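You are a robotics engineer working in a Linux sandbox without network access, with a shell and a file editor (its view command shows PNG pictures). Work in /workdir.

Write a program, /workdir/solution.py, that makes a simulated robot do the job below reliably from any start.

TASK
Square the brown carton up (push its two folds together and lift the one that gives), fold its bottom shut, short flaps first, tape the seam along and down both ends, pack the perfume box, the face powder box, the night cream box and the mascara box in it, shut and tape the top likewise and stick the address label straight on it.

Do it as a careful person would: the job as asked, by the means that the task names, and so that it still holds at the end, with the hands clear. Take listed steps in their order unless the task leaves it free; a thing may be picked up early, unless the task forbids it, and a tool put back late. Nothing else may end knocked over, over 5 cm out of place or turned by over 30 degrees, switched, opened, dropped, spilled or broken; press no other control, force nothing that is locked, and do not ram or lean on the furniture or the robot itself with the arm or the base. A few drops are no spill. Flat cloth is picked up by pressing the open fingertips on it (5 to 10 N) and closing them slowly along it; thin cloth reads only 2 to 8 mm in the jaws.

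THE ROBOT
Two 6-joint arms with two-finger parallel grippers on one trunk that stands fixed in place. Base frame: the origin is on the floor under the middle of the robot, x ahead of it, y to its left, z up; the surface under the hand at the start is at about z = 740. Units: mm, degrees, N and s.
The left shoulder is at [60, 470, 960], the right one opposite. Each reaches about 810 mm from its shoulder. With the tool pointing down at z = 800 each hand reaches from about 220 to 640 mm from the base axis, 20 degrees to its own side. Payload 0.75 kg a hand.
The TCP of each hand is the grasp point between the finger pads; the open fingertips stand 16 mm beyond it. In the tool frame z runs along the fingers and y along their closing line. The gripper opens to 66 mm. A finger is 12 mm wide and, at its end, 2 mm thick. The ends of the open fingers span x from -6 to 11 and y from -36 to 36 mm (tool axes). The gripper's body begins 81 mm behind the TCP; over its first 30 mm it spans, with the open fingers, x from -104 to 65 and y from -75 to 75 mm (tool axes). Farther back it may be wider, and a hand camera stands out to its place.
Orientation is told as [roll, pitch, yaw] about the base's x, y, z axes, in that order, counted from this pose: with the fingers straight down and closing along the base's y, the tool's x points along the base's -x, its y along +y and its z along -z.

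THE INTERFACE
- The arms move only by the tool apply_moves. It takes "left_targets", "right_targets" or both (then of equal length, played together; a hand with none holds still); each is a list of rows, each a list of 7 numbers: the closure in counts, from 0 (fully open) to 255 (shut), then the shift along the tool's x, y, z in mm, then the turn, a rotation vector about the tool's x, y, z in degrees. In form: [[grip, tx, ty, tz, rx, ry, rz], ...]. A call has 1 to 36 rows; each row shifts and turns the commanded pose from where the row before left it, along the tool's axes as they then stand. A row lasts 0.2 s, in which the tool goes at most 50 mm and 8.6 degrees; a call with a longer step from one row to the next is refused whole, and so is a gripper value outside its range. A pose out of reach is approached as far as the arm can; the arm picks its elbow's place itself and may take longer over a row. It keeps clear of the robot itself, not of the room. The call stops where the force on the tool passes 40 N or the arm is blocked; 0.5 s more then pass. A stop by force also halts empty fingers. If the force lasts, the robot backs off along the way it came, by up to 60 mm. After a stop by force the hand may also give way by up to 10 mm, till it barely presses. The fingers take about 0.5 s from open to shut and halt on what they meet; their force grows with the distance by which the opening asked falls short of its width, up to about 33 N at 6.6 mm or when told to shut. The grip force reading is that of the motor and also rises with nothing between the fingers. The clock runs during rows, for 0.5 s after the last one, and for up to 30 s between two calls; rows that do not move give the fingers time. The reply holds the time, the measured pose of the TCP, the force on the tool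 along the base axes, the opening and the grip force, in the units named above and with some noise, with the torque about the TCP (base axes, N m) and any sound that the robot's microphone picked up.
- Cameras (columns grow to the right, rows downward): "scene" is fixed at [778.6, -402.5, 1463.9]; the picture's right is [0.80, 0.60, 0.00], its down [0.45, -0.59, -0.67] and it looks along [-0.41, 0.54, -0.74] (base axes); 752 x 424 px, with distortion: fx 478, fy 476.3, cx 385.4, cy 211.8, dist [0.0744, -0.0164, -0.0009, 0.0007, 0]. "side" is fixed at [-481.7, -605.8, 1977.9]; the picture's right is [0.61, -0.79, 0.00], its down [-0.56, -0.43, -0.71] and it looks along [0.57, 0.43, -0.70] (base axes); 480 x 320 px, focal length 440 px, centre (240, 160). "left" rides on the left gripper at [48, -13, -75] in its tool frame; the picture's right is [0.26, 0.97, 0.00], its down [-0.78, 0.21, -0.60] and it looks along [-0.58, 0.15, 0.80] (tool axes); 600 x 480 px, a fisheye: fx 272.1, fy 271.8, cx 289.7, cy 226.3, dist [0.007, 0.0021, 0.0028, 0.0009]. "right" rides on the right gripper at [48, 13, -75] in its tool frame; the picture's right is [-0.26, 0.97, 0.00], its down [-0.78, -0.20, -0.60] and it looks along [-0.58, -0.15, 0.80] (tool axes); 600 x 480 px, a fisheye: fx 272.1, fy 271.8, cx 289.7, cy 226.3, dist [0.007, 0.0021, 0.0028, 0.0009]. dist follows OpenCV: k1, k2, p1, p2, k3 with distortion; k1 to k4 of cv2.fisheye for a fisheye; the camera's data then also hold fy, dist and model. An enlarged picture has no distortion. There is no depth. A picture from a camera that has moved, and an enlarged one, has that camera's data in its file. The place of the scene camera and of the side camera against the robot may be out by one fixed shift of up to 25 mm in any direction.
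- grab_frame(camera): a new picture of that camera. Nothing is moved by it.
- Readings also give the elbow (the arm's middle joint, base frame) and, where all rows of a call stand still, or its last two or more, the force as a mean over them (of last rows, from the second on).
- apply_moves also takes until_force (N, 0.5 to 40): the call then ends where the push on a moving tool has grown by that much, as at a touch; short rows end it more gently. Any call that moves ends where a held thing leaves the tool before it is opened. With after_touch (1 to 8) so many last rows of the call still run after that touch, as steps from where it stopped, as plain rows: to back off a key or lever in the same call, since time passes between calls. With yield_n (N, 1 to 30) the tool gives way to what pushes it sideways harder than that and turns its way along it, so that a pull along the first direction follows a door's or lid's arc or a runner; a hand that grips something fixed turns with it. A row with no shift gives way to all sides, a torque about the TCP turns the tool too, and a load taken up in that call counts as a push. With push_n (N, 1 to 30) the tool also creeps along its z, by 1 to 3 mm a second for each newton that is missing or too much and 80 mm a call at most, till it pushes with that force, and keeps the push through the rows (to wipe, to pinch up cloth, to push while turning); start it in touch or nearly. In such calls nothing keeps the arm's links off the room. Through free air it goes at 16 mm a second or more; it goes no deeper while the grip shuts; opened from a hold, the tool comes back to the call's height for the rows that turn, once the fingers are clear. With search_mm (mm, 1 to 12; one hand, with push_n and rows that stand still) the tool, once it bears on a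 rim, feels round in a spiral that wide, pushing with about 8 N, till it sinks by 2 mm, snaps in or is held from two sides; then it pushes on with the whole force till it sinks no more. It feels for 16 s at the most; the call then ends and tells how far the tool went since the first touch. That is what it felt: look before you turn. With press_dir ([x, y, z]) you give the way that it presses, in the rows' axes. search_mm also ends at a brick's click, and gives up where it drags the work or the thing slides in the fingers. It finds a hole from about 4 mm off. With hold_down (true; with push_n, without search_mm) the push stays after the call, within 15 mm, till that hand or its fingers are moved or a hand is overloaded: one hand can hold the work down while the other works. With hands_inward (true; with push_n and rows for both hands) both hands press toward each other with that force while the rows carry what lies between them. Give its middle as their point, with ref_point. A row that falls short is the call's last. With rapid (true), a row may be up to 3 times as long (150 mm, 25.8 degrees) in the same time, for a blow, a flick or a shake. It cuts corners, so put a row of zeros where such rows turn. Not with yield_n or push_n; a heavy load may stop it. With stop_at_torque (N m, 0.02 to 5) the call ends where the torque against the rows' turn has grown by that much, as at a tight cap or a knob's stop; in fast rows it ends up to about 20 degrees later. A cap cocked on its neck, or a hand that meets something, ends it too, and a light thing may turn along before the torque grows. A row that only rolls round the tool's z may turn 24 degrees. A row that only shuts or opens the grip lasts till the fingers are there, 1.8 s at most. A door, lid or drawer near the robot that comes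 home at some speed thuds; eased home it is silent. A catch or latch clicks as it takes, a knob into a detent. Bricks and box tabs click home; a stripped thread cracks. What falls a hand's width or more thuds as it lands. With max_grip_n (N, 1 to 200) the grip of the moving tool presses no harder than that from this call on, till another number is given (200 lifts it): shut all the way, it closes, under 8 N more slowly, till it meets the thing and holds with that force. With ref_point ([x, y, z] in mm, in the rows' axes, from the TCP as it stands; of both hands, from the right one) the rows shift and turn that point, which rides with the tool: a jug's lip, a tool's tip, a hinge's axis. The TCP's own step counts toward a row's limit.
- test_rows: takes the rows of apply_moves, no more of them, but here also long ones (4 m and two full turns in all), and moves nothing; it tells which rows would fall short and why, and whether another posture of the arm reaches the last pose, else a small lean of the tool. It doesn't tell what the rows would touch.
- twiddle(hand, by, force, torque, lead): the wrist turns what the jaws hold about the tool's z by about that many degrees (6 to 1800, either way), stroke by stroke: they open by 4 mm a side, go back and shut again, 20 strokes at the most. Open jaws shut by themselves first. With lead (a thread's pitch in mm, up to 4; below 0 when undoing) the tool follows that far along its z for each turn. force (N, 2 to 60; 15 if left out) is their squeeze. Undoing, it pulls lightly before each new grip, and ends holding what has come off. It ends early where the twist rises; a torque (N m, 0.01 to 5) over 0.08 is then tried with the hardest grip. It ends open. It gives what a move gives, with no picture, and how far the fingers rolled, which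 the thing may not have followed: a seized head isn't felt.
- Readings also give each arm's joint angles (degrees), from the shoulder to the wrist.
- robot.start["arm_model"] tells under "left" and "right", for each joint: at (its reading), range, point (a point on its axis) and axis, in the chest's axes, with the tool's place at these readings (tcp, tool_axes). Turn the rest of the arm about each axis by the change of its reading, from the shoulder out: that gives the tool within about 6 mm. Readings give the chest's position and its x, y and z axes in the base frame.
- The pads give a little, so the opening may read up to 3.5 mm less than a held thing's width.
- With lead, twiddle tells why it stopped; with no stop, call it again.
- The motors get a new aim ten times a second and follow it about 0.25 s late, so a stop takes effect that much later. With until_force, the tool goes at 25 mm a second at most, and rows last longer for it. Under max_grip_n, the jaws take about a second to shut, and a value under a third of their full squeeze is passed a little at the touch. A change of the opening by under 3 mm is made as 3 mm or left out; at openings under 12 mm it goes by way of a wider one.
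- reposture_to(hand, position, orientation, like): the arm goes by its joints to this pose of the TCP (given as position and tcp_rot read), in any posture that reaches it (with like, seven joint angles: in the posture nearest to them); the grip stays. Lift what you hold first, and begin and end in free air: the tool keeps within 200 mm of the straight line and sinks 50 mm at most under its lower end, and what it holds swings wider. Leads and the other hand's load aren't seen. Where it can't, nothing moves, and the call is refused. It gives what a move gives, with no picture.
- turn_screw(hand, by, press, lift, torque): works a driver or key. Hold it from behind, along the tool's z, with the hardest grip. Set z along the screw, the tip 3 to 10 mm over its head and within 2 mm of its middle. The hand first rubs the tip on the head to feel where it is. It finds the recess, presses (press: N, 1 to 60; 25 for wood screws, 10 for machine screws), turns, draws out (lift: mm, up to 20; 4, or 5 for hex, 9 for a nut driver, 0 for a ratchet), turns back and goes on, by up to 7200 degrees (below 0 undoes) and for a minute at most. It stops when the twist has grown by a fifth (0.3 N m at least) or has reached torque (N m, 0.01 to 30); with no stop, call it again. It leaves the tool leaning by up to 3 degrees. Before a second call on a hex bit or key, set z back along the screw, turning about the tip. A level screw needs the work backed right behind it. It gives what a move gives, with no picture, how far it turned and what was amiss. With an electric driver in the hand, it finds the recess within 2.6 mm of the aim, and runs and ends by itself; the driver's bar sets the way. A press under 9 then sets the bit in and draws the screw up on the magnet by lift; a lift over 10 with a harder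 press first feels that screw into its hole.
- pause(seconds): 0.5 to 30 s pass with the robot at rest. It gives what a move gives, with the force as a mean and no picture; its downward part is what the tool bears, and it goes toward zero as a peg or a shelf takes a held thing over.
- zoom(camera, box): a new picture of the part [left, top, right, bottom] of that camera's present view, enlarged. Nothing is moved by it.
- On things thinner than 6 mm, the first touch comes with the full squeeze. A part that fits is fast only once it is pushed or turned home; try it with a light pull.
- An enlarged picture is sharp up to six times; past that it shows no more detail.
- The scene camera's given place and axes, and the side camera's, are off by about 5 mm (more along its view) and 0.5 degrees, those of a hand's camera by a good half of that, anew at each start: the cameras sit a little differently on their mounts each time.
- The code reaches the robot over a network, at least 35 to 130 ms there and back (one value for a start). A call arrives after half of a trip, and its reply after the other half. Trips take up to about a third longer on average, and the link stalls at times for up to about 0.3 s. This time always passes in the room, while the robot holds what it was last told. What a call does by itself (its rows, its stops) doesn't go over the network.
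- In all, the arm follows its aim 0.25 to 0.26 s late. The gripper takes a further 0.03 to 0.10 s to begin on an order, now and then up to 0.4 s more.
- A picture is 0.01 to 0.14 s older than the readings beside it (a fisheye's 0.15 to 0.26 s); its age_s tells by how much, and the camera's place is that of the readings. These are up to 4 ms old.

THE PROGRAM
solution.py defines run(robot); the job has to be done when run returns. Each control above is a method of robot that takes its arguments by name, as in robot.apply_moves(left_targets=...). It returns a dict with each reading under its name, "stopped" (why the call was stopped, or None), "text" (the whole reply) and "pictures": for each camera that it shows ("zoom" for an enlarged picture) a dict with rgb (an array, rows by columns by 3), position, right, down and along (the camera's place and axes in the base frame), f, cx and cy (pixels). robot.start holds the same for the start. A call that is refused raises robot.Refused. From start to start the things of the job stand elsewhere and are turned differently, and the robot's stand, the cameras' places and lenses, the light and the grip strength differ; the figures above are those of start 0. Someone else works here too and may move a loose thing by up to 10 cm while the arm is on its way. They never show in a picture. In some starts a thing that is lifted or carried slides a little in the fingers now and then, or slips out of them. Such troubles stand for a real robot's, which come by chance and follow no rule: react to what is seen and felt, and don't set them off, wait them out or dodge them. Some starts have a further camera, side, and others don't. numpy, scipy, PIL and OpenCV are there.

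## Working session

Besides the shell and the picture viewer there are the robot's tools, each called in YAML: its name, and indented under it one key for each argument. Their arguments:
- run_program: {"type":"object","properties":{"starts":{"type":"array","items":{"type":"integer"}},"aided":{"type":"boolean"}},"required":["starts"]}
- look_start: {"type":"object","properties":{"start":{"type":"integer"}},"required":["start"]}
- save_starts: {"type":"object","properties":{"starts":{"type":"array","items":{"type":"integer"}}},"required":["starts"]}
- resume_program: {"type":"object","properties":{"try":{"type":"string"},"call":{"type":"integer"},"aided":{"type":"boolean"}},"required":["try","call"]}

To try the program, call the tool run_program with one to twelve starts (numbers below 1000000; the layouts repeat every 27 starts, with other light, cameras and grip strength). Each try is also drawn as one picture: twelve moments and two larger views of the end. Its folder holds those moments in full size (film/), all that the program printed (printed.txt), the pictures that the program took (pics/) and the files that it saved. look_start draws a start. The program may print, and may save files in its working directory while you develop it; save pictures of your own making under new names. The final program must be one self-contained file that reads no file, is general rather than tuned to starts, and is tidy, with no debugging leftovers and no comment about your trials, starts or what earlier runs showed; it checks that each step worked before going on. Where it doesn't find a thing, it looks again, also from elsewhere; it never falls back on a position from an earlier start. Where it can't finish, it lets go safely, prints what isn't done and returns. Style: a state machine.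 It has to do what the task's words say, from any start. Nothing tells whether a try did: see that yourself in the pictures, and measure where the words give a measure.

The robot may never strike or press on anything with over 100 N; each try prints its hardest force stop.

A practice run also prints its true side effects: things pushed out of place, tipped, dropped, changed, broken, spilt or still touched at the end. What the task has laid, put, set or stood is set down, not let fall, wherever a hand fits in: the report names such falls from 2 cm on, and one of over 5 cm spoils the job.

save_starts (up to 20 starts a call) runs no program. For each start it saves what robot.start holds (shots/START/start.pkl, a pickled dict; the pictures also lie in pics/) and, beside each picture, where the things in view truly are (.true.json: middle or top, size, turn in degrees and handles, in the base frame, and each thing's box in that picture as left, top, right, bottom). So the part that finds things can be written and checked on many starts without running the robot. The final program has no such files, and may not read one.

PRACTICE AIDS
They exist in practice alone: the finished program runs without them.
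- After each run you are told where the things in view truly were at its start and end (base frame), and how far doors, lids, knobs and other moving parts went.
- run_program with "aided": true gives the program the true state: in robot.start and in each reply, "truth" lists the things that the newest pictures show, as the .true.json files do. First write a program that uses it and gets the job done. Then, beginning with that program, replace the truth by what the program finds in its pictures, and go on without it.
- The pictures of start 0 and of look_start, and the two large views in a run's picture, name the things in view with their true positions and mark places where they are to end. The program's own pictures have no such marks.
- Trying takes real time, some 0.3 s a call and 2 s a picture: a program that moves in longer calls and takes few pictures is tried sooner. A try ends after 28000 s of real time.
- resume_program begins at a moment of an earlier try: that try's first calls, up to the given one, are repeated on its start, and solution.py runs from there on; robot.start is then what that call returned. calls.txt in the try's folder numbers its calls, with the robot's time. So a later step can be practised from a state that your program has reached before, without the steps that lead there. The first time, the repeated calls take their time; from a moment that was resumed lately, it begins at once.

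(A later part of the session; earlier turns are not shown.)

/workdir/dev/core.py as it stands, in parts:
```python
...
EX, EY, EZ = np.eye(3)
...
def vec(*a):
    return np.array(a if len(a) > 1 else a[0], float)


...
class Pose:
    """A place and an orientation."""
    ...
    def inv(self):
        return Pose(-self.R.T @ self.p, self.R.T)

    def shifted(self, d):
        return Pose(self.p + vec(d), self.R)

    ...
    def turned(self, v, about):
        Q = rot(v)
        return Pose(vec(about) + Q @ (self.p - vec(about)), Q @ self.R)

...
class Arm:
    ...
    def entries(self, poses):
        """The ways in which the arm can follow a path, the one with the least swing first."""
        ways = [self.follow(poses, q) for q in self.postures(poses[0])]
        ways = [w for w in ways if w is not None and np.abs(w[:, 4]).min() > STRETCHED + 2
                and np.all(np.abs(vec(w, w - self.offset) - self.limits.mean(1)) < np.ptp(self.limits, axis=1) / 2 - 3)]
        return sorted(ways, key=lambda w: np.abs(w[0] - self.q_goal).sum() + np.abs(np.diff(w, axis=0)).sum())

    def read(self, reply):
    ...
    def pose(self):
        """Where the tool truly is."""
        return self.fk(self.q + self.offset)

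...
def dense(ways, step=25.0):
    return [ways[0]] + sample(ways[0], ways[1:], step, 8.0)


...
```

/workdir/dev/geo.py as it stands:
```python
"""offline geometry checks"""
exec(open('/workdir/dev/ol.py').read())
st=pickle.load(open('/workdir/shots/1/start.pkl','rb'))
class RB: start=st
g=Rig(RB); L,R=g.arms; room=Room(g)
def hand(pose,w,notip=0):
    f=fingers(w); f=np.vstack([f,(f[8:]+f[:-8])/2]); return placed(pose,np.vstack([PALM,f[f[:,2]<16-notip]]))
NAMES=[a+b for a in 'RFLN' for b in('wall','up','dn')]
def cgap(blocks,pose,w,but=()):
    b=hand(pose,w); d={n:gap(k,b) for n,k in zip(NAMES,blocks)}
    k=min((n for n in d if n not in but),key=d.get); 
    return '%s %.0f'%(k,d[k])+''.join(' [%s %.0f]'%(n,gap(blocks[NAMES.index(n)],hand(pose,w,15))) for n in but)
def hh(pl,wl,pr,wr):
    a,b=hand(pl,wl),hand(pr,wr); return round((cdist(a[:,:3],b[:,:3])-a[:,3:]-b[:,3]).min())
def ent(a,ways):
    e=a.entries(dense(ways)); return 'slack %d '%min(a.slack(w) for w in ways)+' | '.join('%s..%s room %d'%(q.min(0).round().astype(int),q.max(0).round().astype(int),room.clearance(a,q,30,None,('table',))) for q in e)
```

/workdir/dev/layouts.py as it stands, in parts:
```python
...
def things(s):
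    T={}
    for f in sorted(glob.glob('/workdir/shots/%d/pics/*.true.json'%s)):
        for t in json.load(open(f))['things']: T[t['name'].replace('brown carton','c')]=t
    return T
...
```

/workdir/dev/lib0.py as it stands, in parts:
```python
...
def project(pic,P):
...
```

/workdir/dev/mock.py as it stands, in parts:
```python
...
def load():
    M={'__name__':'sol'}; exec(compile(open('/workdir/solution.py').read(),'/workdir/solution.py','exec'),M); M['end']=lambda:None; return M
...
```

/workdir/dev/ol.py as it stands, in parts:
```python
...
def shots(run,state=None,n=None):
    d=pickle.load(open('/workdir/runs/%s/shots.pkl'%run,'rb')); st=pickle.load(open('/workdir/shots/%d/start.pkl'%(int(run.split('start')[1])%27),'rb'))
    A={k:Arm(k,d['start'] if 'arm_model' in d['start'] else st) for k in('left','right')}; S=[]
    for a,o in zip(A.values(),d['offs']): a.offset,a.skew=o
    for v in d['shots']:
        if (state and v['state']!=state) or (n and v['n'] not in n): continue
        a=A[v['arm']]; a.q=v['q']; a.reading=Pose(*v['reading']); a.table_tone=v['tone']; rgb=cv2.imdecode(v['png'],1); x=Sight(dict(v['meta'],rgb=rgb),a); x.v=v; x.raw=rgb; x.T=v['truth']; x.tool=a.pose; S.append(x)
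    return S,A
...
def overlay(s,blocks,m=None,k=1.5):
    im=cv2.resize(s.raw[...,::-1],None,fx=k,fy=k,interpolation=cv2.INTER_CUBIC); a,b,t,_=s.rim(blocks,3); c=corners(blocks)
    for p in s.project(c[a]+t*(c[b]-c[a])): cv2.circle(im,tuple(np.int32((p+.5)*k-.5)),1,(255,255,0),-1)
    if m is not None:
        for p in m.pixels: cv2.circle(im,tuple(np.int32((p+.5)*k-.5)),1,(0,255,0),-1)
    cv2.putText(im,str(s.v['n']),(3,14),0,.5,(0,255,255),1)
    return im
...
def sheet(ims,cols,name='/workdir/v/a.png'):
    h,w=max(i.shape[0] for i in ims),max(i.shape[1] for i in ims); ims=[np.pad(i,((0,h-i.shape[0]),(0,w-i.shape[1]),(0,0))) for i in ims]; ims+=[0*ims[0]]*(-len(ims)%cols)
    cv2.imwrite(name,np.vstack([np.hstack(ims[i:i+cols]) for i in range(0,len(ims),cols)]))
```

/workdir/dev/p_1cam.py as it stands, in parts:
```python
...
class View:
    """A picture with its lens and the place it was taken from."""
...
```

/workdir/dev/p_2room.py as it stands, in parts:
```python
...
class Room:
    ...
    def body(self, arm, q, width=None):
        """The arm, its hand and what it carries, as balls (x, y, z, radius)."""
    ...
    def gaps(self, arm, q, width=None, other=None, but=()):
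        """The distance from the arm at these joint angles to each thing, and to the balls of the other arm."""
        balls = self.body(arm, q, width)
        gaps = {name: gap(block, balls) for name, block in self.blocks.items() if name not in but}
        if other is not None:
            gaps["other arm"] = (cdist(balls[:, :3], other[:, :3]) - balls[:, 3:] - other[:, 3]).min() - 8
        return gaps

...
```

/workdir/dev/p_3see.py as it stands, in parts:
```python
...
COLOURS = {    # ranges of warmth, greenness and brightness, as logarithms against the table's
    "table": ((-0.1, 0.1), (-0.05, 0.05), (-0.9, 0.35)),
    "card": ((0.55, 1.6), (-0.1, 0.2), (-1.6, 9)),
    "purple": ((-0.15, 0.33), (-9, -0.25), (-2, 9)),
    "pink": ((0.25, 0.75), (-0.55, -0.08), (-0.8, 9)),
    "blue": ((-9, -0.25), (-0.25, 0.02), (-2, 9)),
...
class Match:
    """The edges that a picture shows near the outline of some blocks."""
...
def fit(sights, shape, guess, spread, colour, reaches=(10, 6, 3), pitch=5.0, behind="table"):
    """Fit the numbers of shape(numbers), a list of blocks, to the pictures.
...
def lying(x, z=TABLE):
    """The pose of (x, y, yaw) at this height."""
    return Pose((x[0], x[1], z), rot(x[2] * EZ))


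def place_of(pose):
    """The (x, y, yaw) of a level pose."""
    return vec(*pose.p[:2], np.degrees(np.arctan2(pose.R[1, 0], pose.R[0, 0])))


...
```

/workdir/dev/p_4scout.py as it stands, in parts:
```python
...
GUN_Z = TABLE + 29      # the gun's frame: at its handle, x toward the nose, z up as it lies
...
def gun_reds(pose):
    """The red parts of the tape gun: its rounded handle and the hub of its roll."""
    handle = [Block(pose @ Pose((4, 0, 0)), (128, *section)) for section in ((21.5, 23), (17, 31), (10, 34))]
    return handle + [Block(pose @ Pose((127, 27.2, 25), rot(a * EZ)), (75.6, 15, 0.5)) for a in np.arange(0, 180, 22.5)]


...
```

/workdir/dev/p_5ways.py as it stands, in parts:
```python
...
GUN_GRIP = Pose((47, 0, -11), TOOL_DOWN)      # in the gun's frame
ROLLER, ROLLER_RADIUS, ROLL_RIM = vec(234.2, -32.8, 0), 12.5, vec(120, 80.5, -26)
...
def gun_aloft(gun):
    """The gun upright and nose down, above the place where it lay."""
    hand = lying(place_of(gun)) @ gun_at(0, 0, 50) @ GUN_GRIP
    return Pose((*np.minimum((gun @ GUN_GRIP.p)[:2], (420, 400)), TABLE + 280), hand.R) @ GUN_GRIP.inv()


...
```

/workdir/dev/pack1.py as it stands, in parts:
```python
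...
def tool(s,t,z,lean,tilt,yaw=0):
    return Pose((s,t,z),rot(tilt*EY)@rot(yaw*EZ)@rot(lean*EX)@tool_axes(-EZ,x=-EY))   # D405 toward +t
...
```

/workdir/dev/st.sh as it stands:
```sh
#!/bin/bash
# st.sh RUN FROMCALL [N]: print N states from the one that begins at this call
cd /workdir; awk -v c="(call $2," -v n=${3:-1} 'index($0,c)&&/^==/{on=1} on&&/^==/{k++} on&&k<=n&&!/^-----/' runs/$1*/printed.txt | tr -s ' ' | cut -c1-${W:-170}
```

View /workdir/v/a.png

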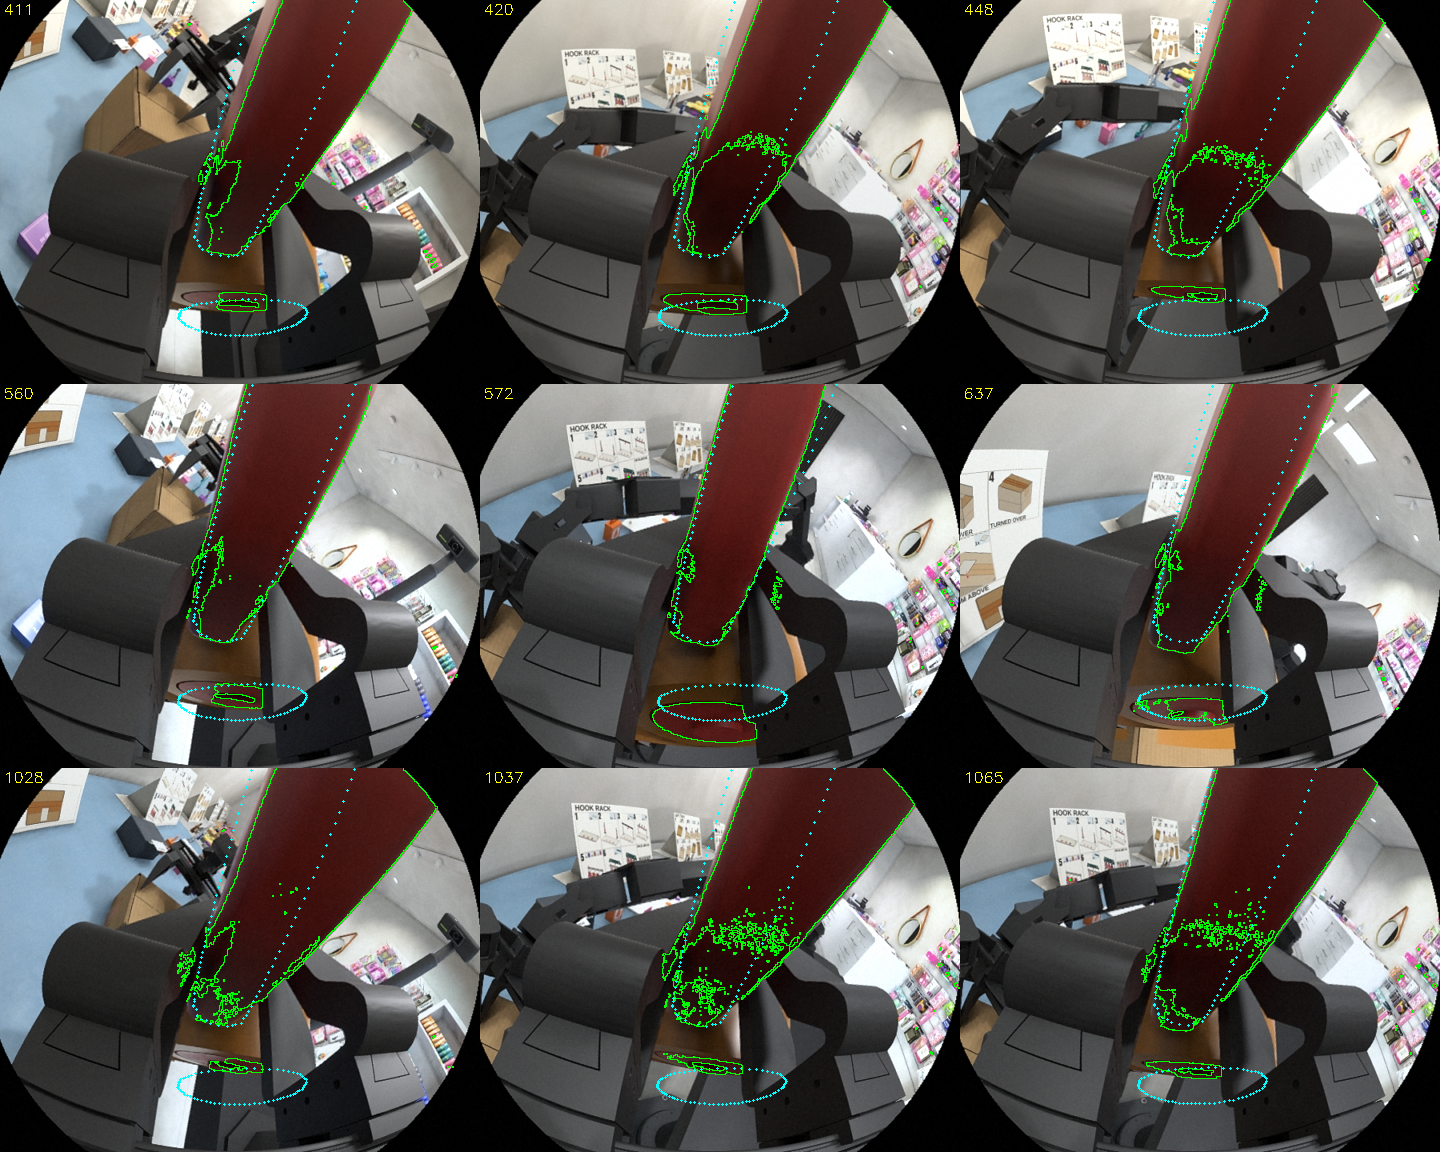

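```bash
cd /workdir; dev/st.sh 106_start22 563 1 | cut -c1-125; cat > /tmp/a.py <<'E'
exec(open('/workdir/dev/ol.py').read())
COLOURS['red']=((0.6, 9), (-9, -0.2), (-3, 9))
for run in ('106_start18','106_start22'):
    d=pickle.load(open('/workdir/runs/%s/shots.pkl'%run,'rb'))
    ns=[v['n'] for v in d['shots'] if v['state'] in('take_gun','tape','put_gun_back') and 15<v['width']<30]
    S,A=shots(run,n=ns)
    for s in S:
        grip=lambda x:GUN_GRIP@Pose().turned(x[3:],(4,0,4)).shifted(x[:3])
        t0=time.time()
        F=[fit([s],lambda x:gun_reds(s.tool@grip(x).inv()),(0,0,0,0,a,0),(3,.3,2,1,5,2),'red',(10,6,3),4.,'not red') for a in (-24,-16,-8,0,8,16)]
        x,sh,e=max(F,key=lambda f:f[1]); G=s.tool@grip(x).inv(); t=s.T.get('red tape gun')
        print(s.v['n'],x,[round(f[1]*100) for f in F],t and G.inv()@vec(t['centre']),t and t.get('handles') and G.inv()@vec(t['handles'][0]),round(time.time()-t0,1))
E
sed -i "s/a.table_tone=v\['tone'\];/a.table_tone=v['tone']; a.width=v['width'];/" dev/ol.py; python3 /tmp/a.py
```

```text
== tape (call 563, 1035 s)
 enter left 0 [ 58. -11. 123. 137. 22. 49.] [ 13. 28. 86. 101. 58. 92.] 46
 in hand [ 0.3 0.1 -0.4 0.1 6. 1.9] 0.49 [3. 0.3 1.8 1. 3.5 1.1]
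 G [-116. 5. 80. 8. 0.] read [-98.7 0.8 4.7] 83.3 true [-119.5 12.6 6.6 77.2] w 21.8 c [-2. 6.] 0.0 rip
 G [-116. 22. 80. 8. 2.] read [-97.4 -2.2 24.1] 83.6 true [-119.5 10. 25.6 77. ] w 21.8 c [-2. 6.] 0.0 rip
 G [-116. 39. 80. 7. 3.] read [-97. -1.1 44.6] 83.7 true [-120. 9.9 45.6 77. ] w 21.8 c [-2. 6.] 0.0
 G [-116. 52. 80. 2. 3.] read [-110.6 -4.2 59.1] 80.8 true [-108. 7.3 58.4 81.5] w 19.5 c [-2. 6.] 0.0
 G [-114. 70. 80. 0. 3.] read [-113.7 0.3 75.7] 80.3 true [-107.1 10.7 75.7 82.3] w 19.1 c [-2. 6.] 0.0
 G [-98. 68. 80. 1. 1.] read [-93.7 0.6 70.4] 81.1 true [-88.3 10.3 70. 82.8] w 19.1 c [-2. 6.] 0.0
 G [-94. 62. 80. 2. -4.] read [-87.9 4.1 60.8] 81.7 true [-83.3 13.2 60.3 83.2] w 19.1 c [-2. 6.] 0.0 rip
 G [-82. 62. 80. 2. -6.] read [-75.9 0.2 61.1] 81.6 true [-70. 11.3 60.4 83.4] w 19.1 c [-2. 6.] 0.0
 G [-55. 62. 78. 2. -6.] read [-47.4 0.9 61.3] 79.8 true [-42. 9.1 60.5 81.7] w 19.1 c [-3. 6.] 0.0 rip
 G [-20. 62. 70. 2. -6.] read [-13.9 -1.8 62.7] 71.3 true [-10.7 7.7 60.7 72.9] w 19.1 c [-3. 6.] 0.0 rip
 G [15. 62. 58. 2. -6.] read [19. 0.1 62. ] 58.9 true [18. 17.9 60.3 59.5] w 19.5 c [-3. 6.] 0.0 rip, rip
 G [50. 62. 45. 2. -6.] read [54.5 -0.7 60.7] 46.0 true [52.4 21.5 59.5 46.5] w 19.5 c [-3. 6.] 0.0 rip, rip
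 G [78. 62. 32. 2. -6.] read [82.8 1.3 58.6] 33.3 true [79.2 24.9 59.6 32.8] w 19.8 c [-3. 6.] 0.0
 G [97. 62. 24. 2. -6.] read [109.3 4.4 54.6] 27.0 true [110.8 24.1 49.6 28.7] w 19.8 c [-3. 6.] 0.0
 G [99. 62. 22. 2. 0.] read [107.6 1.4 59.9] 24.1 true [110.2 21.1 51.5 27. ] w 19.5 c [-3. 6.] 0.0
 G [120. 62. 20. 1. 0.] read [123.5 -3. 61.8] 21.4 true [125.4 17.1 54.2 23.9] w 19.5 c [-3. 6.] 0.0
 G [120. 44. 20. 0. -2.] read [120.8 1.2 37.1] 21.9 true [123.3 23.2 27. 25.1] w 19.5 c [-3. 6.] 0.0
 G [116. 42. 20. -8. -2.] read [106.5 -0.2 34.8] 20.2 true [113.6 19.4 18.8 25.7] w 20.1 c [-4. 5.] 1.0 snap, rip
 G [116. 32. 20. -8. -2.] read [106.3 -0.2 23.7] 20.1 true [113.6 19.4 6.8 25.7] w 20.1 c [-4. 5.] 1.0 rip
 G [116. 25. 20. -8. -2.] read [106.4 -0.2 18.5] 20.2 true [113.7 20.7 1.7 25.8] w 20.1 c [-4. 5.] 1.0
 G [116. 18. 20. -8. -2.] read [106.4 -0.4 12.6] 20.2 true [113.7 20.7 -4.3 25.8] w 20.1 c [-4. 5.] 1.0
 G [116. 5. 20. -2. 0.] read [107. -1.9 4.7] 20.0 true [113.5 18.1 -12.1 25.7] w 20.1 c [-4. 5.] 1.0
 G [118. 8. 45. -2. 0.] read [109.8 -1.2 3. ] 43.6 true [122.7 18.9 -8.4 49.3] w 20.1 c [-4. 5.] 1.0
 G [124. 11. 62. -2. 0.] read [112.9 -0.8 5.4] 60.2 true [124.1 9.3 -0.7 64.7] w 19.8 c [-4. 5.] 1.0
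 G [156. 19. 62. 0. 0.] read [155.9 -1.2 20.4] 62.6 true [167.6 5.7 14.8 67.2] w 19.8 c [-4. 5.] 1.0
 heard Counter({'rip': 11, 'heard': 9, 'snap': 1})
 T [374. 107. 856.] hd 23.8 up -1.00 bb=90 bt=0 bw=90 fb=90 lb=90 lw=90 rb=90 rw=90 snap
411 [  0.4  -0.1   2.4  -0.2 -11.8  -2.1] [26, 51, 50, 24, 4, 3] [85.   8.6 -1.9] [ -8.1 -11.   -1.6] 0.3
420 [  0.3  -0.1   1.9  -0.2 -10.6  -2.1] [24, 61, 62, 55, 8, 3] [90.6 10.9 -0.9] [-2.5 -8.4 -1.2] 0.3
448 [  0.4  -0.    2.1  -0.2 -16.2  -1.5] [35, 91, 86, 11, 9, 7] [91.2 11.7 -0.8] [ -1.4 -10.2   0.7] 0.3
560 [ 0.8  0.   1.4  0.1 -8.1  0.8] [57, 71, 69, 58, 52, 23] [96.  21.1  6.4] [2.8 5.  5.7] 0.3
572 [0.3 0.  0.7 0.1 8.1 0.5] [18, 35, 59, 89, 93, 93] [93.8 16.9  5.9] [-0.1  0.8  8.9] 0.4
637 [ 0.7 -0.2  3.1 -0.5  3.4 -4.6] [44, 37, 71, 72, 78, 80] [97.2 20.9  4.7] [ 4.4  0.6 11.3] 0.4
1028 [  0.4  -0.1   0.8  -0.2 -14.4  -1.9] [48, 47, 49, 2, 5, 0] [97.5 21.2  5.7] [ 3.3  5.  11.7] 0.3
1037 [  0.6  -0.1   1.9  -0.2 -15.   -1.9] [43, 58, 53, 6, 7, 3] [90.2 18.1  5.6] [-2.9  1.4  9.9] 0.3
1065 [ -0.    0.   -0.3   0.1 -21.3   0.6] [49, 34, 46, 22, 26, 20] [88.4 18.7 15.4] [-4.1  1.5  5.6] 0.2
```

```bash
cd /workdir; cat > dev/cv.py <<'E'
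"""cv.py RUN STATE[,STATE] [cols] [size]: crops round the carton from the hand pictures of these states"""
exec(open('/workdir/dev/ol.py').read())
run=sys.argv[1]; ims=[]; size=int(sys.argv[4]) if len(sys.argv)>4 else 360
for st in sys.argv[2].split(','):
    S,A=shots(run,n=range(*map(int,st.split('-')))) if st[0].isdigit() else shots(run,st)
    for s in S:
        P=[t['centre'] for n,t in s.T.items() if n=='c' or n.startswith('c ') and 'centre' in t]
        if not P: continue
        c=np.mean(P,0); u=s.project(c); h=272*165/np.linalg.norm(c-s.pose.p)
        k=size/2/h; im=cv2.warpAffine(s.raw[...,::-1],np.float32([[k,0,size/2-k*u[0]],[0,k,size/2-k*u[1]]]),(size,size),flags=cv2.INTER_CUBIC)
        cv2.putText(im,str(s.v['n']),(3,14),0,.5,(0,255,255),1); ims.append(im)
sheet(ims,int(sys.argv[3]) if len(sys.argv)>3 else 4)
E
python3 dev/cv.py 106_start22 tip_over,set_upright; ls runs/106_start22/pics | wc -l;  ls runs/106_start22/pics | sed -n '150,156p'
```

```text
580
115_left.png
127_scene.json
127_scene.png
128_side.json
128_side.png
132_right.json
132_right.png
```

View /workdir/v/a.png

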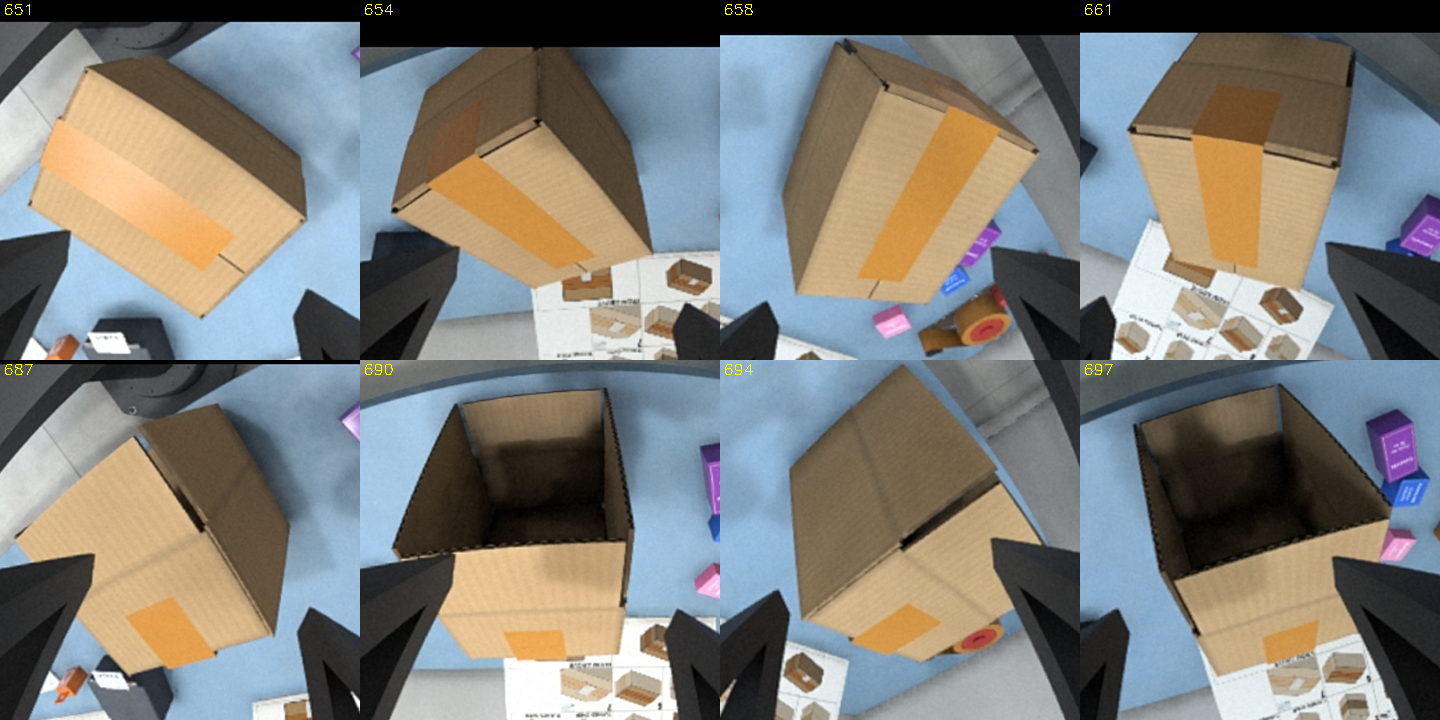

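```bash
cd /workdir; cat > dev/sv.py <<'E'
"""sv.py RUN FROM-TO x,y,z half [cols] [cam] [every]: crops of fixed-camera pictures"""
exec(open('/workdir/dev/ol.py').read()); import os
run=sys.argv[1]; a,b=map(int,sys.argv[2].split('-')); P=vec(list(map(float,sys.argv[3].split(',')))); half=float(sys.argv[4]); cols=int(sys.argv[5]); cam=sys.argv[6] if len(sys.argv)>6 else 'scene'; size=1440//cols; ims=[]
for f in sorted(glob.glob('/workdir/runs/%s*/pics/*_%s.png'%(run,cam)),key=lambda f:int(os.path.basename(f).split('_')[0])):
    n=int(os.path.basename(f).split('_')[0])
    if a<=n<=b:
        j=json.load(open(f[:-3]+'json')); v=View(dict(j,rgb=None)); u=v.project(P); k=size/2/(v.f[0]*half/np.linalg.norm(P-v.pose.p))
        im=cv2.warpAffine(cv2.imread(f),np.float32([[k,0,size/2-k*u[0]],[0,k,size/2-k*u[1]]]),(size,size),flags=cv2.INTER_CUBIC); cv2.putText(im,str(n),(3,14),0,.5,(0,255,255),1); ims.append(im)
sheet(ims[::int(sys.argv[7]) if len(sys.argv)>7 else 1],cols); print(len(ims))
E
cat runs/106_start22/pics/127_scene.json; python3 dev/sv.py 106_start22 592-625 450,140,905 110 5
```

```text
{"position": [783.2, -392.7, 1441.9], "right": [0.8243, 0.5662, 0.0], "down": [0.3915, -0.5699, -0.7224], "along": [-0.409, 0.5955, -0.6915], "f": 447.2, "cx": 385.4, "cy": 211.8, "fy": 445.6, "dist": [0.0744, -0.0164, -0.0009, 0.0007, 0], "model": "radial", "age_s": 0.053}5
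```

```bash
cd /workdir; ls runs/106_start22/pics | grep scene.png | sort -n | awk -F_ '$1>560&&$1<700{printf $1" "}'; python3 dev/sv.py 106_start22 598-660 450,140,905 110 4; ls runs/106_start22/film
```

```text
582 585 602 619 621 623 625 627 629 631 633 638 640 642 644 646 648 650 652 654 656 658 660 662 664 666 668 670 674 685 21
00_0s.png
01_675s.png
02_1066s.png
03_1098s.png
04_1209s.png
05_1527s.png
06_1809s.png
07_1828s.png
08_1833s.png
09_1847s.png
10_1852s.png
11_1856s.png
```

```bash
cd /workdir; python3 dev/sv.py 106_start22 642-674 450,140,905 100 4
```

```text
16
```

View /workdir/v/a.png

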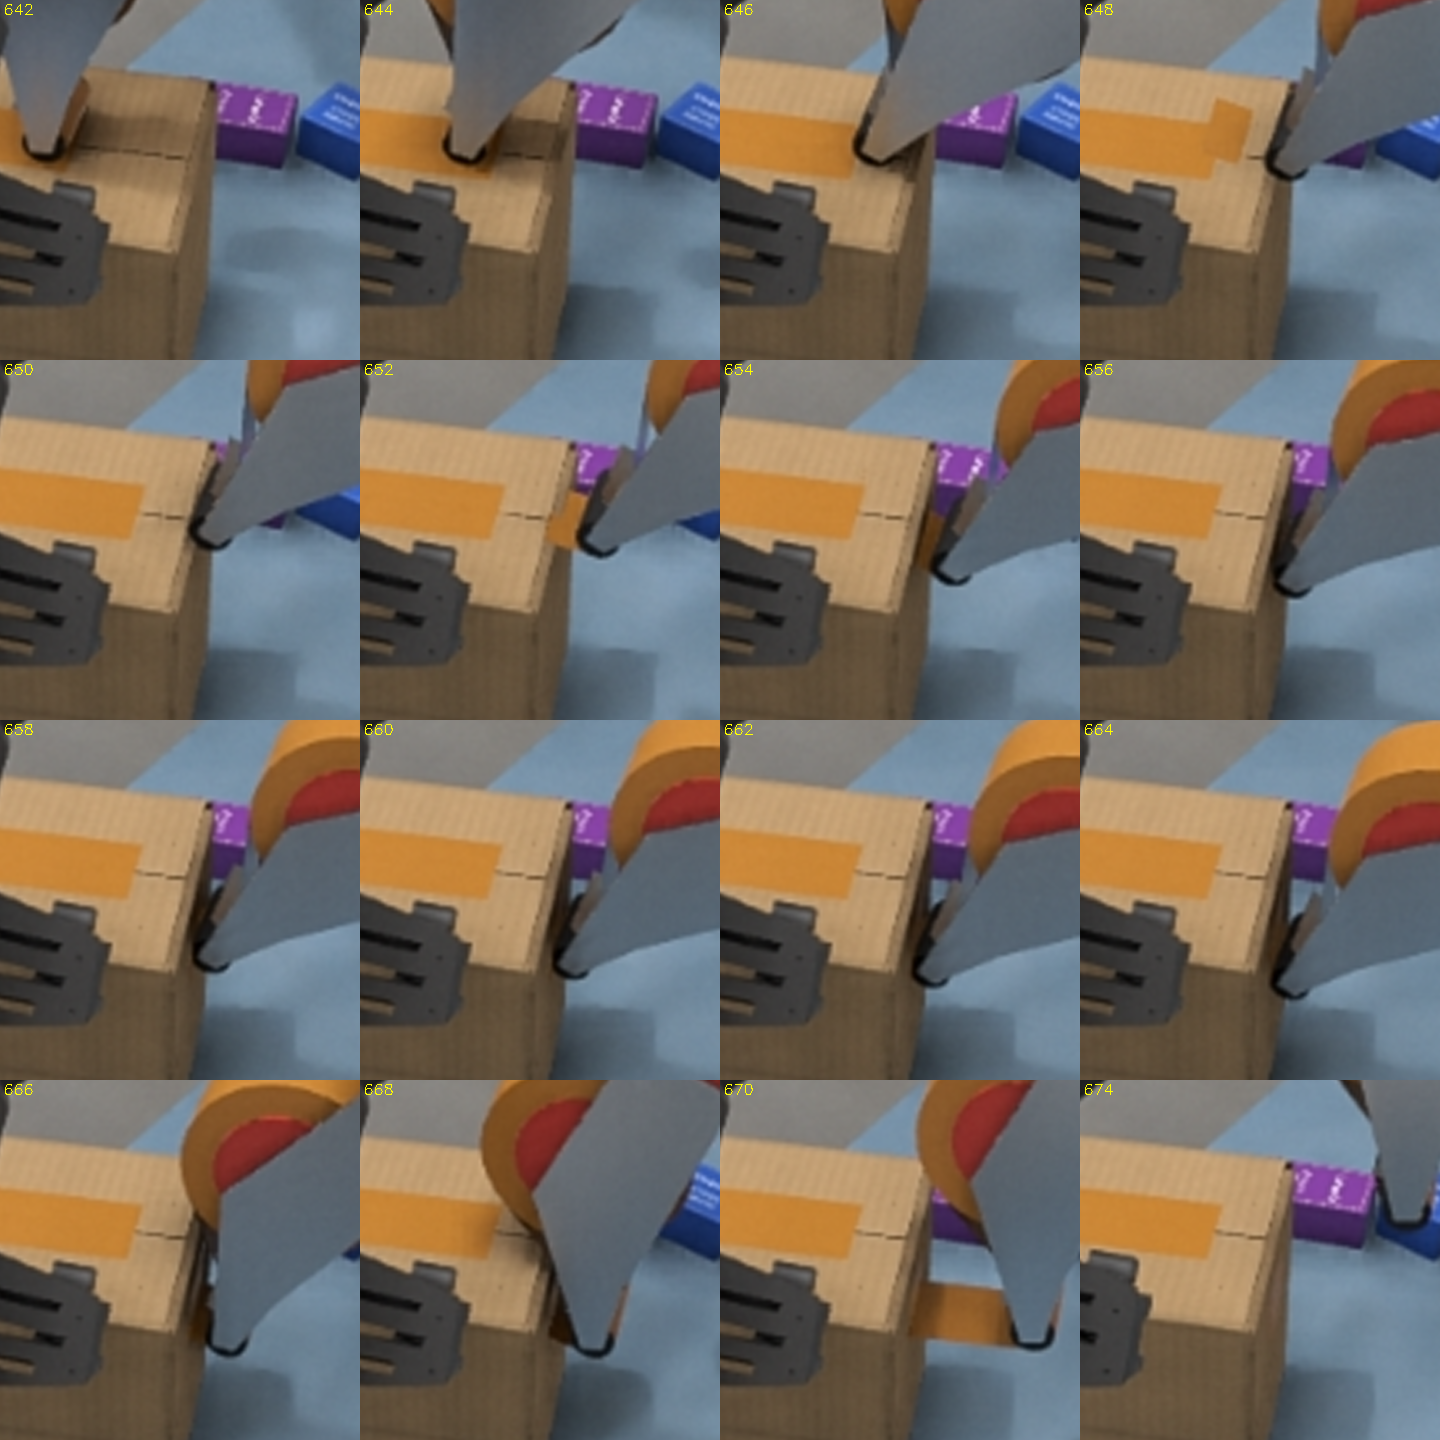

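```bash
cd /workdir; for r in 098 099 103 104; do echo $r; grep "  G \|in hand" runs/${r}_start6/printed.txt | tr -s ' ' | sed 's/ G \[[^]]*\] read//; s/true//; s/\[ /[/g' | cut -c1-110; done
```

```text
098
 in hand [0. -0. -0. -0. -1.9 -0.4] 0.27 [2.9 0.3 1.8 1. 3.7 1.4]
 in hand [-0. 0. 1.3 0.2 7.6 0.7] 0.88 [2.6 0.3 1.4 0.9 1. 0.9]
 [-120.4 -0.1 -4.2] 79.7  [-113.2 1.5 -4. 80.8] w 19.4 c [3. 2.] 0.0
 [-110.3 0.7 -4.5] 80.7  [-109.5 0.9 -4.4 79.8] w 19.8 c [7. 2.] 0.0
 [-107.6 -1.3 17.1] 81.2  [-109.6 -1.8 17.5 79.6] w 20.0 c [7. 2.] 0.0 rip
 [-107.4 -1.1 42.6] 81.6  [-108.8 -1.1 42.7 80.1] w 20.0 c [7. 2.] 0.0 rip
 [-110.5 -0. 57.3] 81.3  [-105.2 -2.4 56.5 81.8] w 19.3 c [7. 2.] 0.0
 [-117.2 -0.8 75.3] 79.6  [-112.5 -2.1 74.6 79.9] w 19.3 c [7. 2.] 0.0
 [-94.9 -0.3 70.4] 80.5  [-88.7 -2.4 70.2 81.1] w 19.3 c [7. 2.] 0.0
 [-87.6 2.2 61.1] 81.1  [-80.8 -1.9 60.7 82.1] w 19.3 c [7. 2.] 0.0
 [-77.8 0.7 61.3] 80.9  [-72.7 -2.2 60.4 81.6] w 19.3 c [7. 2.] 0.0 rip
 [-48.9 1.3 61.2] 79.0  [-43.1 -3.5 60.6 79.9] w 19.3 c [7. 2.] 0.0 rip
 [-13.5 -0.1 62. ] 71.0  [-7. -4.8 60.6 72. ] w 19.3 c [7. 2.] 0.0 rip
 [21.5 0.6 62.4] 58.9  [26.8 -5.4 60.3 59.5] w 19.3 c [7. 2.] 0.0 rip
 [52.7 -0.7 63.3] 45.3  [57.2 -5.4 61.3 45.7] w 19.3 c [7. 2.] 0.0 rip, rip
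 [81.2 -0. 63.3] 32.5  [85. -4.6 60.2 33.1] w 19.3 c [7. 2.] 0.0 rip
 [102.8 -0.4 63.2] 24.7  [104.8 -4.4 62.2 24.5] w 19.3 c [7. 2.] 0.0 rip
 [106.1 1.6 63.5] 23.3  [109.8 -4.1 60.4 23.8] w 19.3 c [7. 2.] 0.0
 [122.7 -2. 65.3] 20.7  [127.1 -4.3 60.1 21.9] w 19.3 c [7. 2.] 0.0
 [122.5 0.3 40.8] 21.7  [125.9 -4.4 37. 22.5] w 19.3 c [7. 2.] 0.0
 [116.8 -0.1 37.9] 20.5  [122.8 -2.7 30.9 22.5] w 19.6 c [7. 2.] 0.0 rip
 [116.2 0.3 29.8] 20.7  [123. -1. 20.7 23.2] w 19.6 c [7. 2.] 0.0 rip
 [116.2 0.5 19.4] 20.5  [122. -1. 11.8 22.6] w 19.6 c [7. 2.] 0.0
 [116. -0. 9.5] 20.4  [122.9 -1.4 1.8 22.6] w 19.6 c [7. 2.] 0.0 rip
 [116.1 -1. -0.2] 20.6  [124.2 -2. -9.6 23.3] w 19.6 c [7. 2.] 0.0
 [116. -0.8 0. ] 20.6  [123. -1. -9.3 23.2] w 19.6 c [7. 2.] 0.0
 [113.6 -1.7 1.6] 44.0  [123. -1.2 -4.4 46.3] w 19.6 c [7. 2.] 0.0
 [119.4 0.5 4.1] 60.8  [130.5 -2. 0.8 63.1] w 19.6 c [7. 2.] 0.0
 [156.2 2.1 16.8] 62.0  [168. 1.1 13.4 64.5] w 19.6 c [7. 2.] 0.0
 in hand [-0.3 0. 0.5 0.1 -0.9 0.3] 0.75 [2.9 0.3 1.4 0.9 1.1 0.9]
099
103
104
 in hand [0.2 -0. 1. -0.1 -4.1 -1.1] 0.23 [2.9 0.3 1.7 1. 3.5 1.3]
 in hand [-0.3 -0. 0. -0.2 -13. -0.8] 0.76 [2.8 0.3 1.2 1. 1. 1.1]
 [-105.3 -2.2 -3.2] 81.7  [-111.7 -1.1 -3.2 78.8] w 20.0 c [5. 2.] -0.0 rip
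 [-104.2 -2.6 17.8] 81.9  [-112. -1.5 17.7 78.5] w 20.2 c [5. 2.] -0.0 snap, rip
 [-103.8 -0.9 42.1] 82.0  [-113. -1.5 41.6 78.3] w 20.2 c [5. 2.] -0.0 rip
 [-103.3 -0.6 56.2] 81.9  [-107. -1.6 55.1 79.7] w 20.0 c [5. 2.] -0.0
 [-114.1 -0.9 74.2] 80.0  [-116.2 -0.9 73.6 78.3] w 20.0 c [5. 2.] -0.0
 [-91. 2.1 72. ] 81.0  [-93.5 1.4 70.9 79.2] w 20.0 c [5. 2.] -0.0
 [-84.6 5.4 60.4] 81.4  [-87.9 3.5 60. 79.5] w 20.0 c [5. 2.] -0.0 rip
 [-74.7 0.7 60.4] 80.8  [-76.9 1.6 60. 79.3] w 20.0 c [5. 2.] -0.0 rip
 [-46.7 2.4 60.4] 79.3  [-50.2 0.5 60.3 77.3] w 20.0 c [5. 2.] -0.0 rip
 [-11. 1.6 59.3] 71.3  [-13. -0. 60.2 69.6] w 20.0 c [5. 2.] -0.0 rip
 [25.2 -0.3 58.4] 59.6  [22.6 -1.9 59.8 57.8] w 20.0 c [5. 2.] -0.0 rip, rip
 [59.7 -0.1 57.1] 46.7  [57.4 -1.6 59.7 45. ] w 20.0 c [5. 2.] -0.0 rip
 [87.5 1.9 56.1] 33.9  [86. -0.6 59.6 32. ] w 20.0 c [5. 2.] -0.0 rip
 [111. 2.6 53.1] 26.9  [113.9 1.3 53.4 26.3] w 20.0 c [5. 2.] -0.0 rip
 [109.9 -0.6 59.7] 23.8  [110.1 -0.1 62.4 22.6] w 20.0 c [5. 2.] -0.0
 [126.3 -2.7 61.8] 21.3  [125.9 -2.6 66.5 19.5] w 20.0 c [5. 2.] -0.0
 [123.9 0.2 39.3] 21.5  [124.4 -1.9 42.1 20.2] w 20.0 c [5. 2.] -0.0
 [115.7 -0.6 39.3] 20.8  [121.3 3.9 33.4 22.6] w 20.0 c [5. 2.] -0.0 rip
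 [115.1 -1.3 28.4] 20.6  [120.1 2.6 23.6 21.9] w 20.0 c [5. 2.] -0.0 rip
 [115.1 -0.6 19.5] 20.5  [120.7 4.8 14.5 22. ] w 20.0 c [5. 2.] -0.0
 [115.2 -0. 9.2] 20.4  [120.7 4.8 3.5 22. ] w 20.0 c [5. 2.] -0.0 rip
 [115.1 -0.3 -0.9] 20.4  [120.6 3.5 -6.4 21.9] w 20.0 c [5. 2.] -0.0 snap, rip
 [115.2 -0.4 -0.4] 20.4  [121.7 4.8 -7.6 22.6] w 20.0 c [5. 2.] -0.0
 [113.2 0.1 0.7] 43.9  [120. 5.4 -2.7 45.4] w 20.0 c [5. 2.] -0.0
 [118.5 -0.5 3.7] 60.8  [127.2 3.6 0.6 62.4] w 20.0 c [5. 2.] -0.0
 [158. -1.5 15.7] 62.2  [165.7 2.7 13.2 63.7] w 20.0 c [5. 2.] -0.0
 in hand [0.5 -0. 0.6 -0.1 -0.5 -1.5] 0.59 [2.9 0.3 1.5 1. 0.9 1.6]
```

```bash
cd /workdir; cat dev/offjob.py | head -20; cat > /tmp/a.py <<'E'
exec(open('/workdir/dev/geo.py').read())
sys.path.insert(0,'/workdir/dev'); import mock
for n in range(27):
    T=mock.things(n); t=T.get('red tape gun')
    if not t: continue
    gun=lying((*t['centre'][:2],t['yaw']),GUN_Z)@Pose((-93.4,-17.2,0)); out=[]
    for roll in (55,80):
        P=[gun@Pose().turned(-roll*u*EX,ROLL_RIM)@GUN_GRIP for u in np.linspace(0,1,14)]
        e=L.entries(dense(P+[gun_aloft(gun)@GUN_GRIP]))
        out.append('%s table %d ymax %d'%(e[0][13].round(),min(room.gaps(L,q,22)['table'] for q in e[0][10:]),max((room.body(L,q,22)@(0,1,0,1)).max() for q in e[0])) if e else None)
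    print(n,place_of(gun).round(),*out)
E
python3 /tmp/a.py
```

```text
"""offline job from a recorded survey: job=offjob('073_start6')"""
exec(open('/workdir/dev/ol.py').read())
def offjob(run):
    S,A=shots(run,'survey')
    class RB: start=pickle.load(open('/workdir/shots/%d/start.pkl'%(int(run.split('start')[1])%27),'rb'))
    j=Job(RB)
    for a in j.rig.arms: a.offset,a.skew=A[a.name].offset,A[a.name].skew; a.q_goal=PARK.copy()
    for s in S: s.place()
    j.flat=vec(list(map(float,[l for l in open('/workdir/runs/%s/printed.txt'%run) if l.startswith('flat')][0].split('[')[1].split(']')[0].split())))
    j.sights=S; j.room.blocks.update(things=None,poster=None); j.find_things(); return j
def topview(j,extra=()):
    P=level((150,-500),(650,1250),2.,TABLE+10); im=np.full(P.shape[:2]+(3,),200,np.uint8); im[P[...,0]<j.plan.edge]=120
    for n,b in j.room.blocks.items():
        if n!='table': im[(b.distance(P.reshape(-1,3))<0).reshape(P.shape[:2])]={'carton':(90,150,200),'gun':(0,0,200),'feeder':(40,40,40),'clutter':(0,120,0)}.get(n,(200,0,200))
    px=lambda p:tuple(np.int32((vec(p[:2])-(150,-500))/2)[::-1].tolist())
    for b in j.plan.busy:
        if b[2]-b[3]<TABLE+45: cv2.circle(im,px(b),0,(255,0,0),-1)
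    for x,(a,b) in [(j.plan.station,(100,70)),(j.plan.square,(116,170))]+list(extra): cv2.polylines(im,[np.int32([px(lying(x)@(u*a,v*b,0)) for u,v in((1,1),(1,-1),(-1,-1),(-1,1))])],True,(0,255,255),1)
    return im[::-1,::-1].copy()
3 [399. 466.   3.] [-29.  38. 101.  49.  79. -53.] table 47 ymax 716 [-37.  53.  89.  57. 102. -58.] table 24 ymax 784
6 [416. 457.   6.] [-28.  38. 100.  51.  77. -51.] table 47 ymax 709 [-36.  53.  89.  60. 100. -57.] table 24 ymax 776
9 [470. 489.   1.] [-27.  49.  77.  47.  87. -44.] table 47 ymax 738 [-33.  65.  61.  62. 109. -43.] table 24 ymax 806
12 [331. 393.   0.] [-23.  29. 122.  54.  70. -61.] table 47 ymax 641 [-32.  44. 111.  56.  93. -70.] table 24 ymax 709
13 [395. 489.   1.] [-31.  40.  97.  46.  82. -54.] table 47 ymax 738 [-38.  55.  83.  54. 106. -57.] table 24 ymax 806
17 [431. 393.   0.] [-18.  39.  98.  54.  75. -48.] table 47 ymax 641 [-26.  53.  88.  64.  98. -55.] table 24 ymax 709
22 [353. 519.   5.] [-39.  37. 104.  43.  81. -58.] table 47 ymax 770 [-46.  52.  90.  50. 105. -62.] table 24 ymax 838
```

```bash
cd /workdir; cat > /tmp/a.py <<'E'
exec(open('/workdir/dev/ol.py').read())
COLOURS['reddish']=((0.42, 9), (-9, -0.09), (-3, 9)); ims=[]
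for run in ('106_start18','106_start22','098_start6','104_start6'):
    d=pickle.load(open('/workdir/runs/%s/shots.pkl'%run,'rb'))
    ns=[v['n'] for v in d['shots'] if v['state'] in('take_gun','tape','put_gun_back') and 15<v['width']<30]
    S,A=shots(run,n=ns)
    for s in S:
        grip=lambda x:GUN_GRIP@Pose().turned(x[3:],(4,0,-11)).shifted(x[:3])
        F=[fit([s],lambda x:gun_reds(s.tool@grip(x).inv()),(0,0,0,0,a,0),(3,.3,2,1,5,2),'reddish',(10,6,3,2),4.,'not reddish') for a in (-20,-10,0,10,20)]
        x,sh,e=max(F,key=lambda f:f[1]); G=s.tool@grip(x).inv(); t=s.T.get('red tape gun')
        c,h=G.inv()@vec(t['centre']),G.inv()@vec(t['handles'][0])
        print(s.v['n'],x,[round(f[1]*100) for f in F],c,h,'dz %.1f'%(c[2]-h[2]))
        ims.append(overlay(s,gun_reds(G),Match(s,gun_reds(G),'reddish',3,4.,'not reddish'),k=.8)[:,120:480])
sheet(ims[:12],4)
E
python3 /tmp/a.py
```

```text
411 [  0.7  -0.    1.    0.  -10.2  -1. ] [59, 66, 62, 15, 7] [88.   7.8 -1.5] [ -5.4 -10.    1.4] dz -2.9
420 [ 0.5 -0.   1.1  0.  -9.  -1.2] [48, 66, 50, 10, 4] [93.4 10.2 -1.4] [-0.  -7.6  1.1] dz -2.4
448 [  0.2  -0.    0.8  -0.  -15.7  -0.2] [44, 39, 29, 24, 21] [95.8 10.6  0.8] [ 2.8 -9.2  3. ] dz -2.2
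560 [ 0.6 -0.   1.2 -0.  -6.3 -0.2] [59, 82, 80, 51, 18] [98.1 22.   5.1] [5.3 4.3 7.3] dz -2.2
572 [-0.2  0.   0.3 -0.   8.2  0.4] [29, 23, 91, 94, 94] [92.2 16.9  6.5] [-1.6  0.7  9.6] dz -3.1
637 [ 0.  -0.   0.2  0.  -9.5 -0.6] [31, 58, 44, 41, 12] [95.2 17.4 19.7] [2.2 3.7 5.3] dz 14.4
1028 [  0.3  -0.    0.7   0.1 -14.4  -0.6] [38, 34, 16, 4, 4] [101.8  20.    6.2] [ 7.3  6.  12.3] dz -6.1
1037 [  0.   -0.    0.5  -0.  -22.5  -1.2] [43, 36, 10, 6, 3] [93.4 17.7 14.3] [0.3 2.  6.2] dz 8.1
1065 [  0.    0.    0.2  -0.  -20.5   0.5] [56, 37, 30, 22, 24] [94.  18.8 15.3] [1.4 1.3 6.7] dz 8.6
465 [  0.4  -0.    1.6  -0.  -14.1  -0. ] [83, 57, 29, 29, 33] [94.1 15.4  3.4] [ 1.3 -2.5  6. ] dz -2.6
475 [-0.4  0.   0.2  0.   7.9  0.7] [36, 18, 86, 90, 88] [91.8 12.   3.9] [-2.3 -2.9  5.5] dz -1.6
541 [-0.3  0.   0.3  0.   7.4  0.7] [34, 35, 86, 88, 84] [92.2 10.2  2.7] [-2.3 -3.   4.8] dz -2.1
876 [  0.3  -0.    1.7   0.  -13.4  -0.4] [91, 86, 66, 30, 34] [93.7 16.2  2.8] [-0.5 -2.6  4.4] dz -1.6
893 [  0.2  -0.    1.5  -0.  -13.4  -0.5] [91, 88, 63, 19, 34] [93.7 14.4  1.7] [ 0.6 -3.5  3.3] dz -1.6
959 [  0.6  -0.    1.5   0.1 -11.5  -0.9] [47, 46, 34, 2, 0] [95.1 12.3  2.5] [ 0.7 -2.4  3.9] dz -1.5
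```

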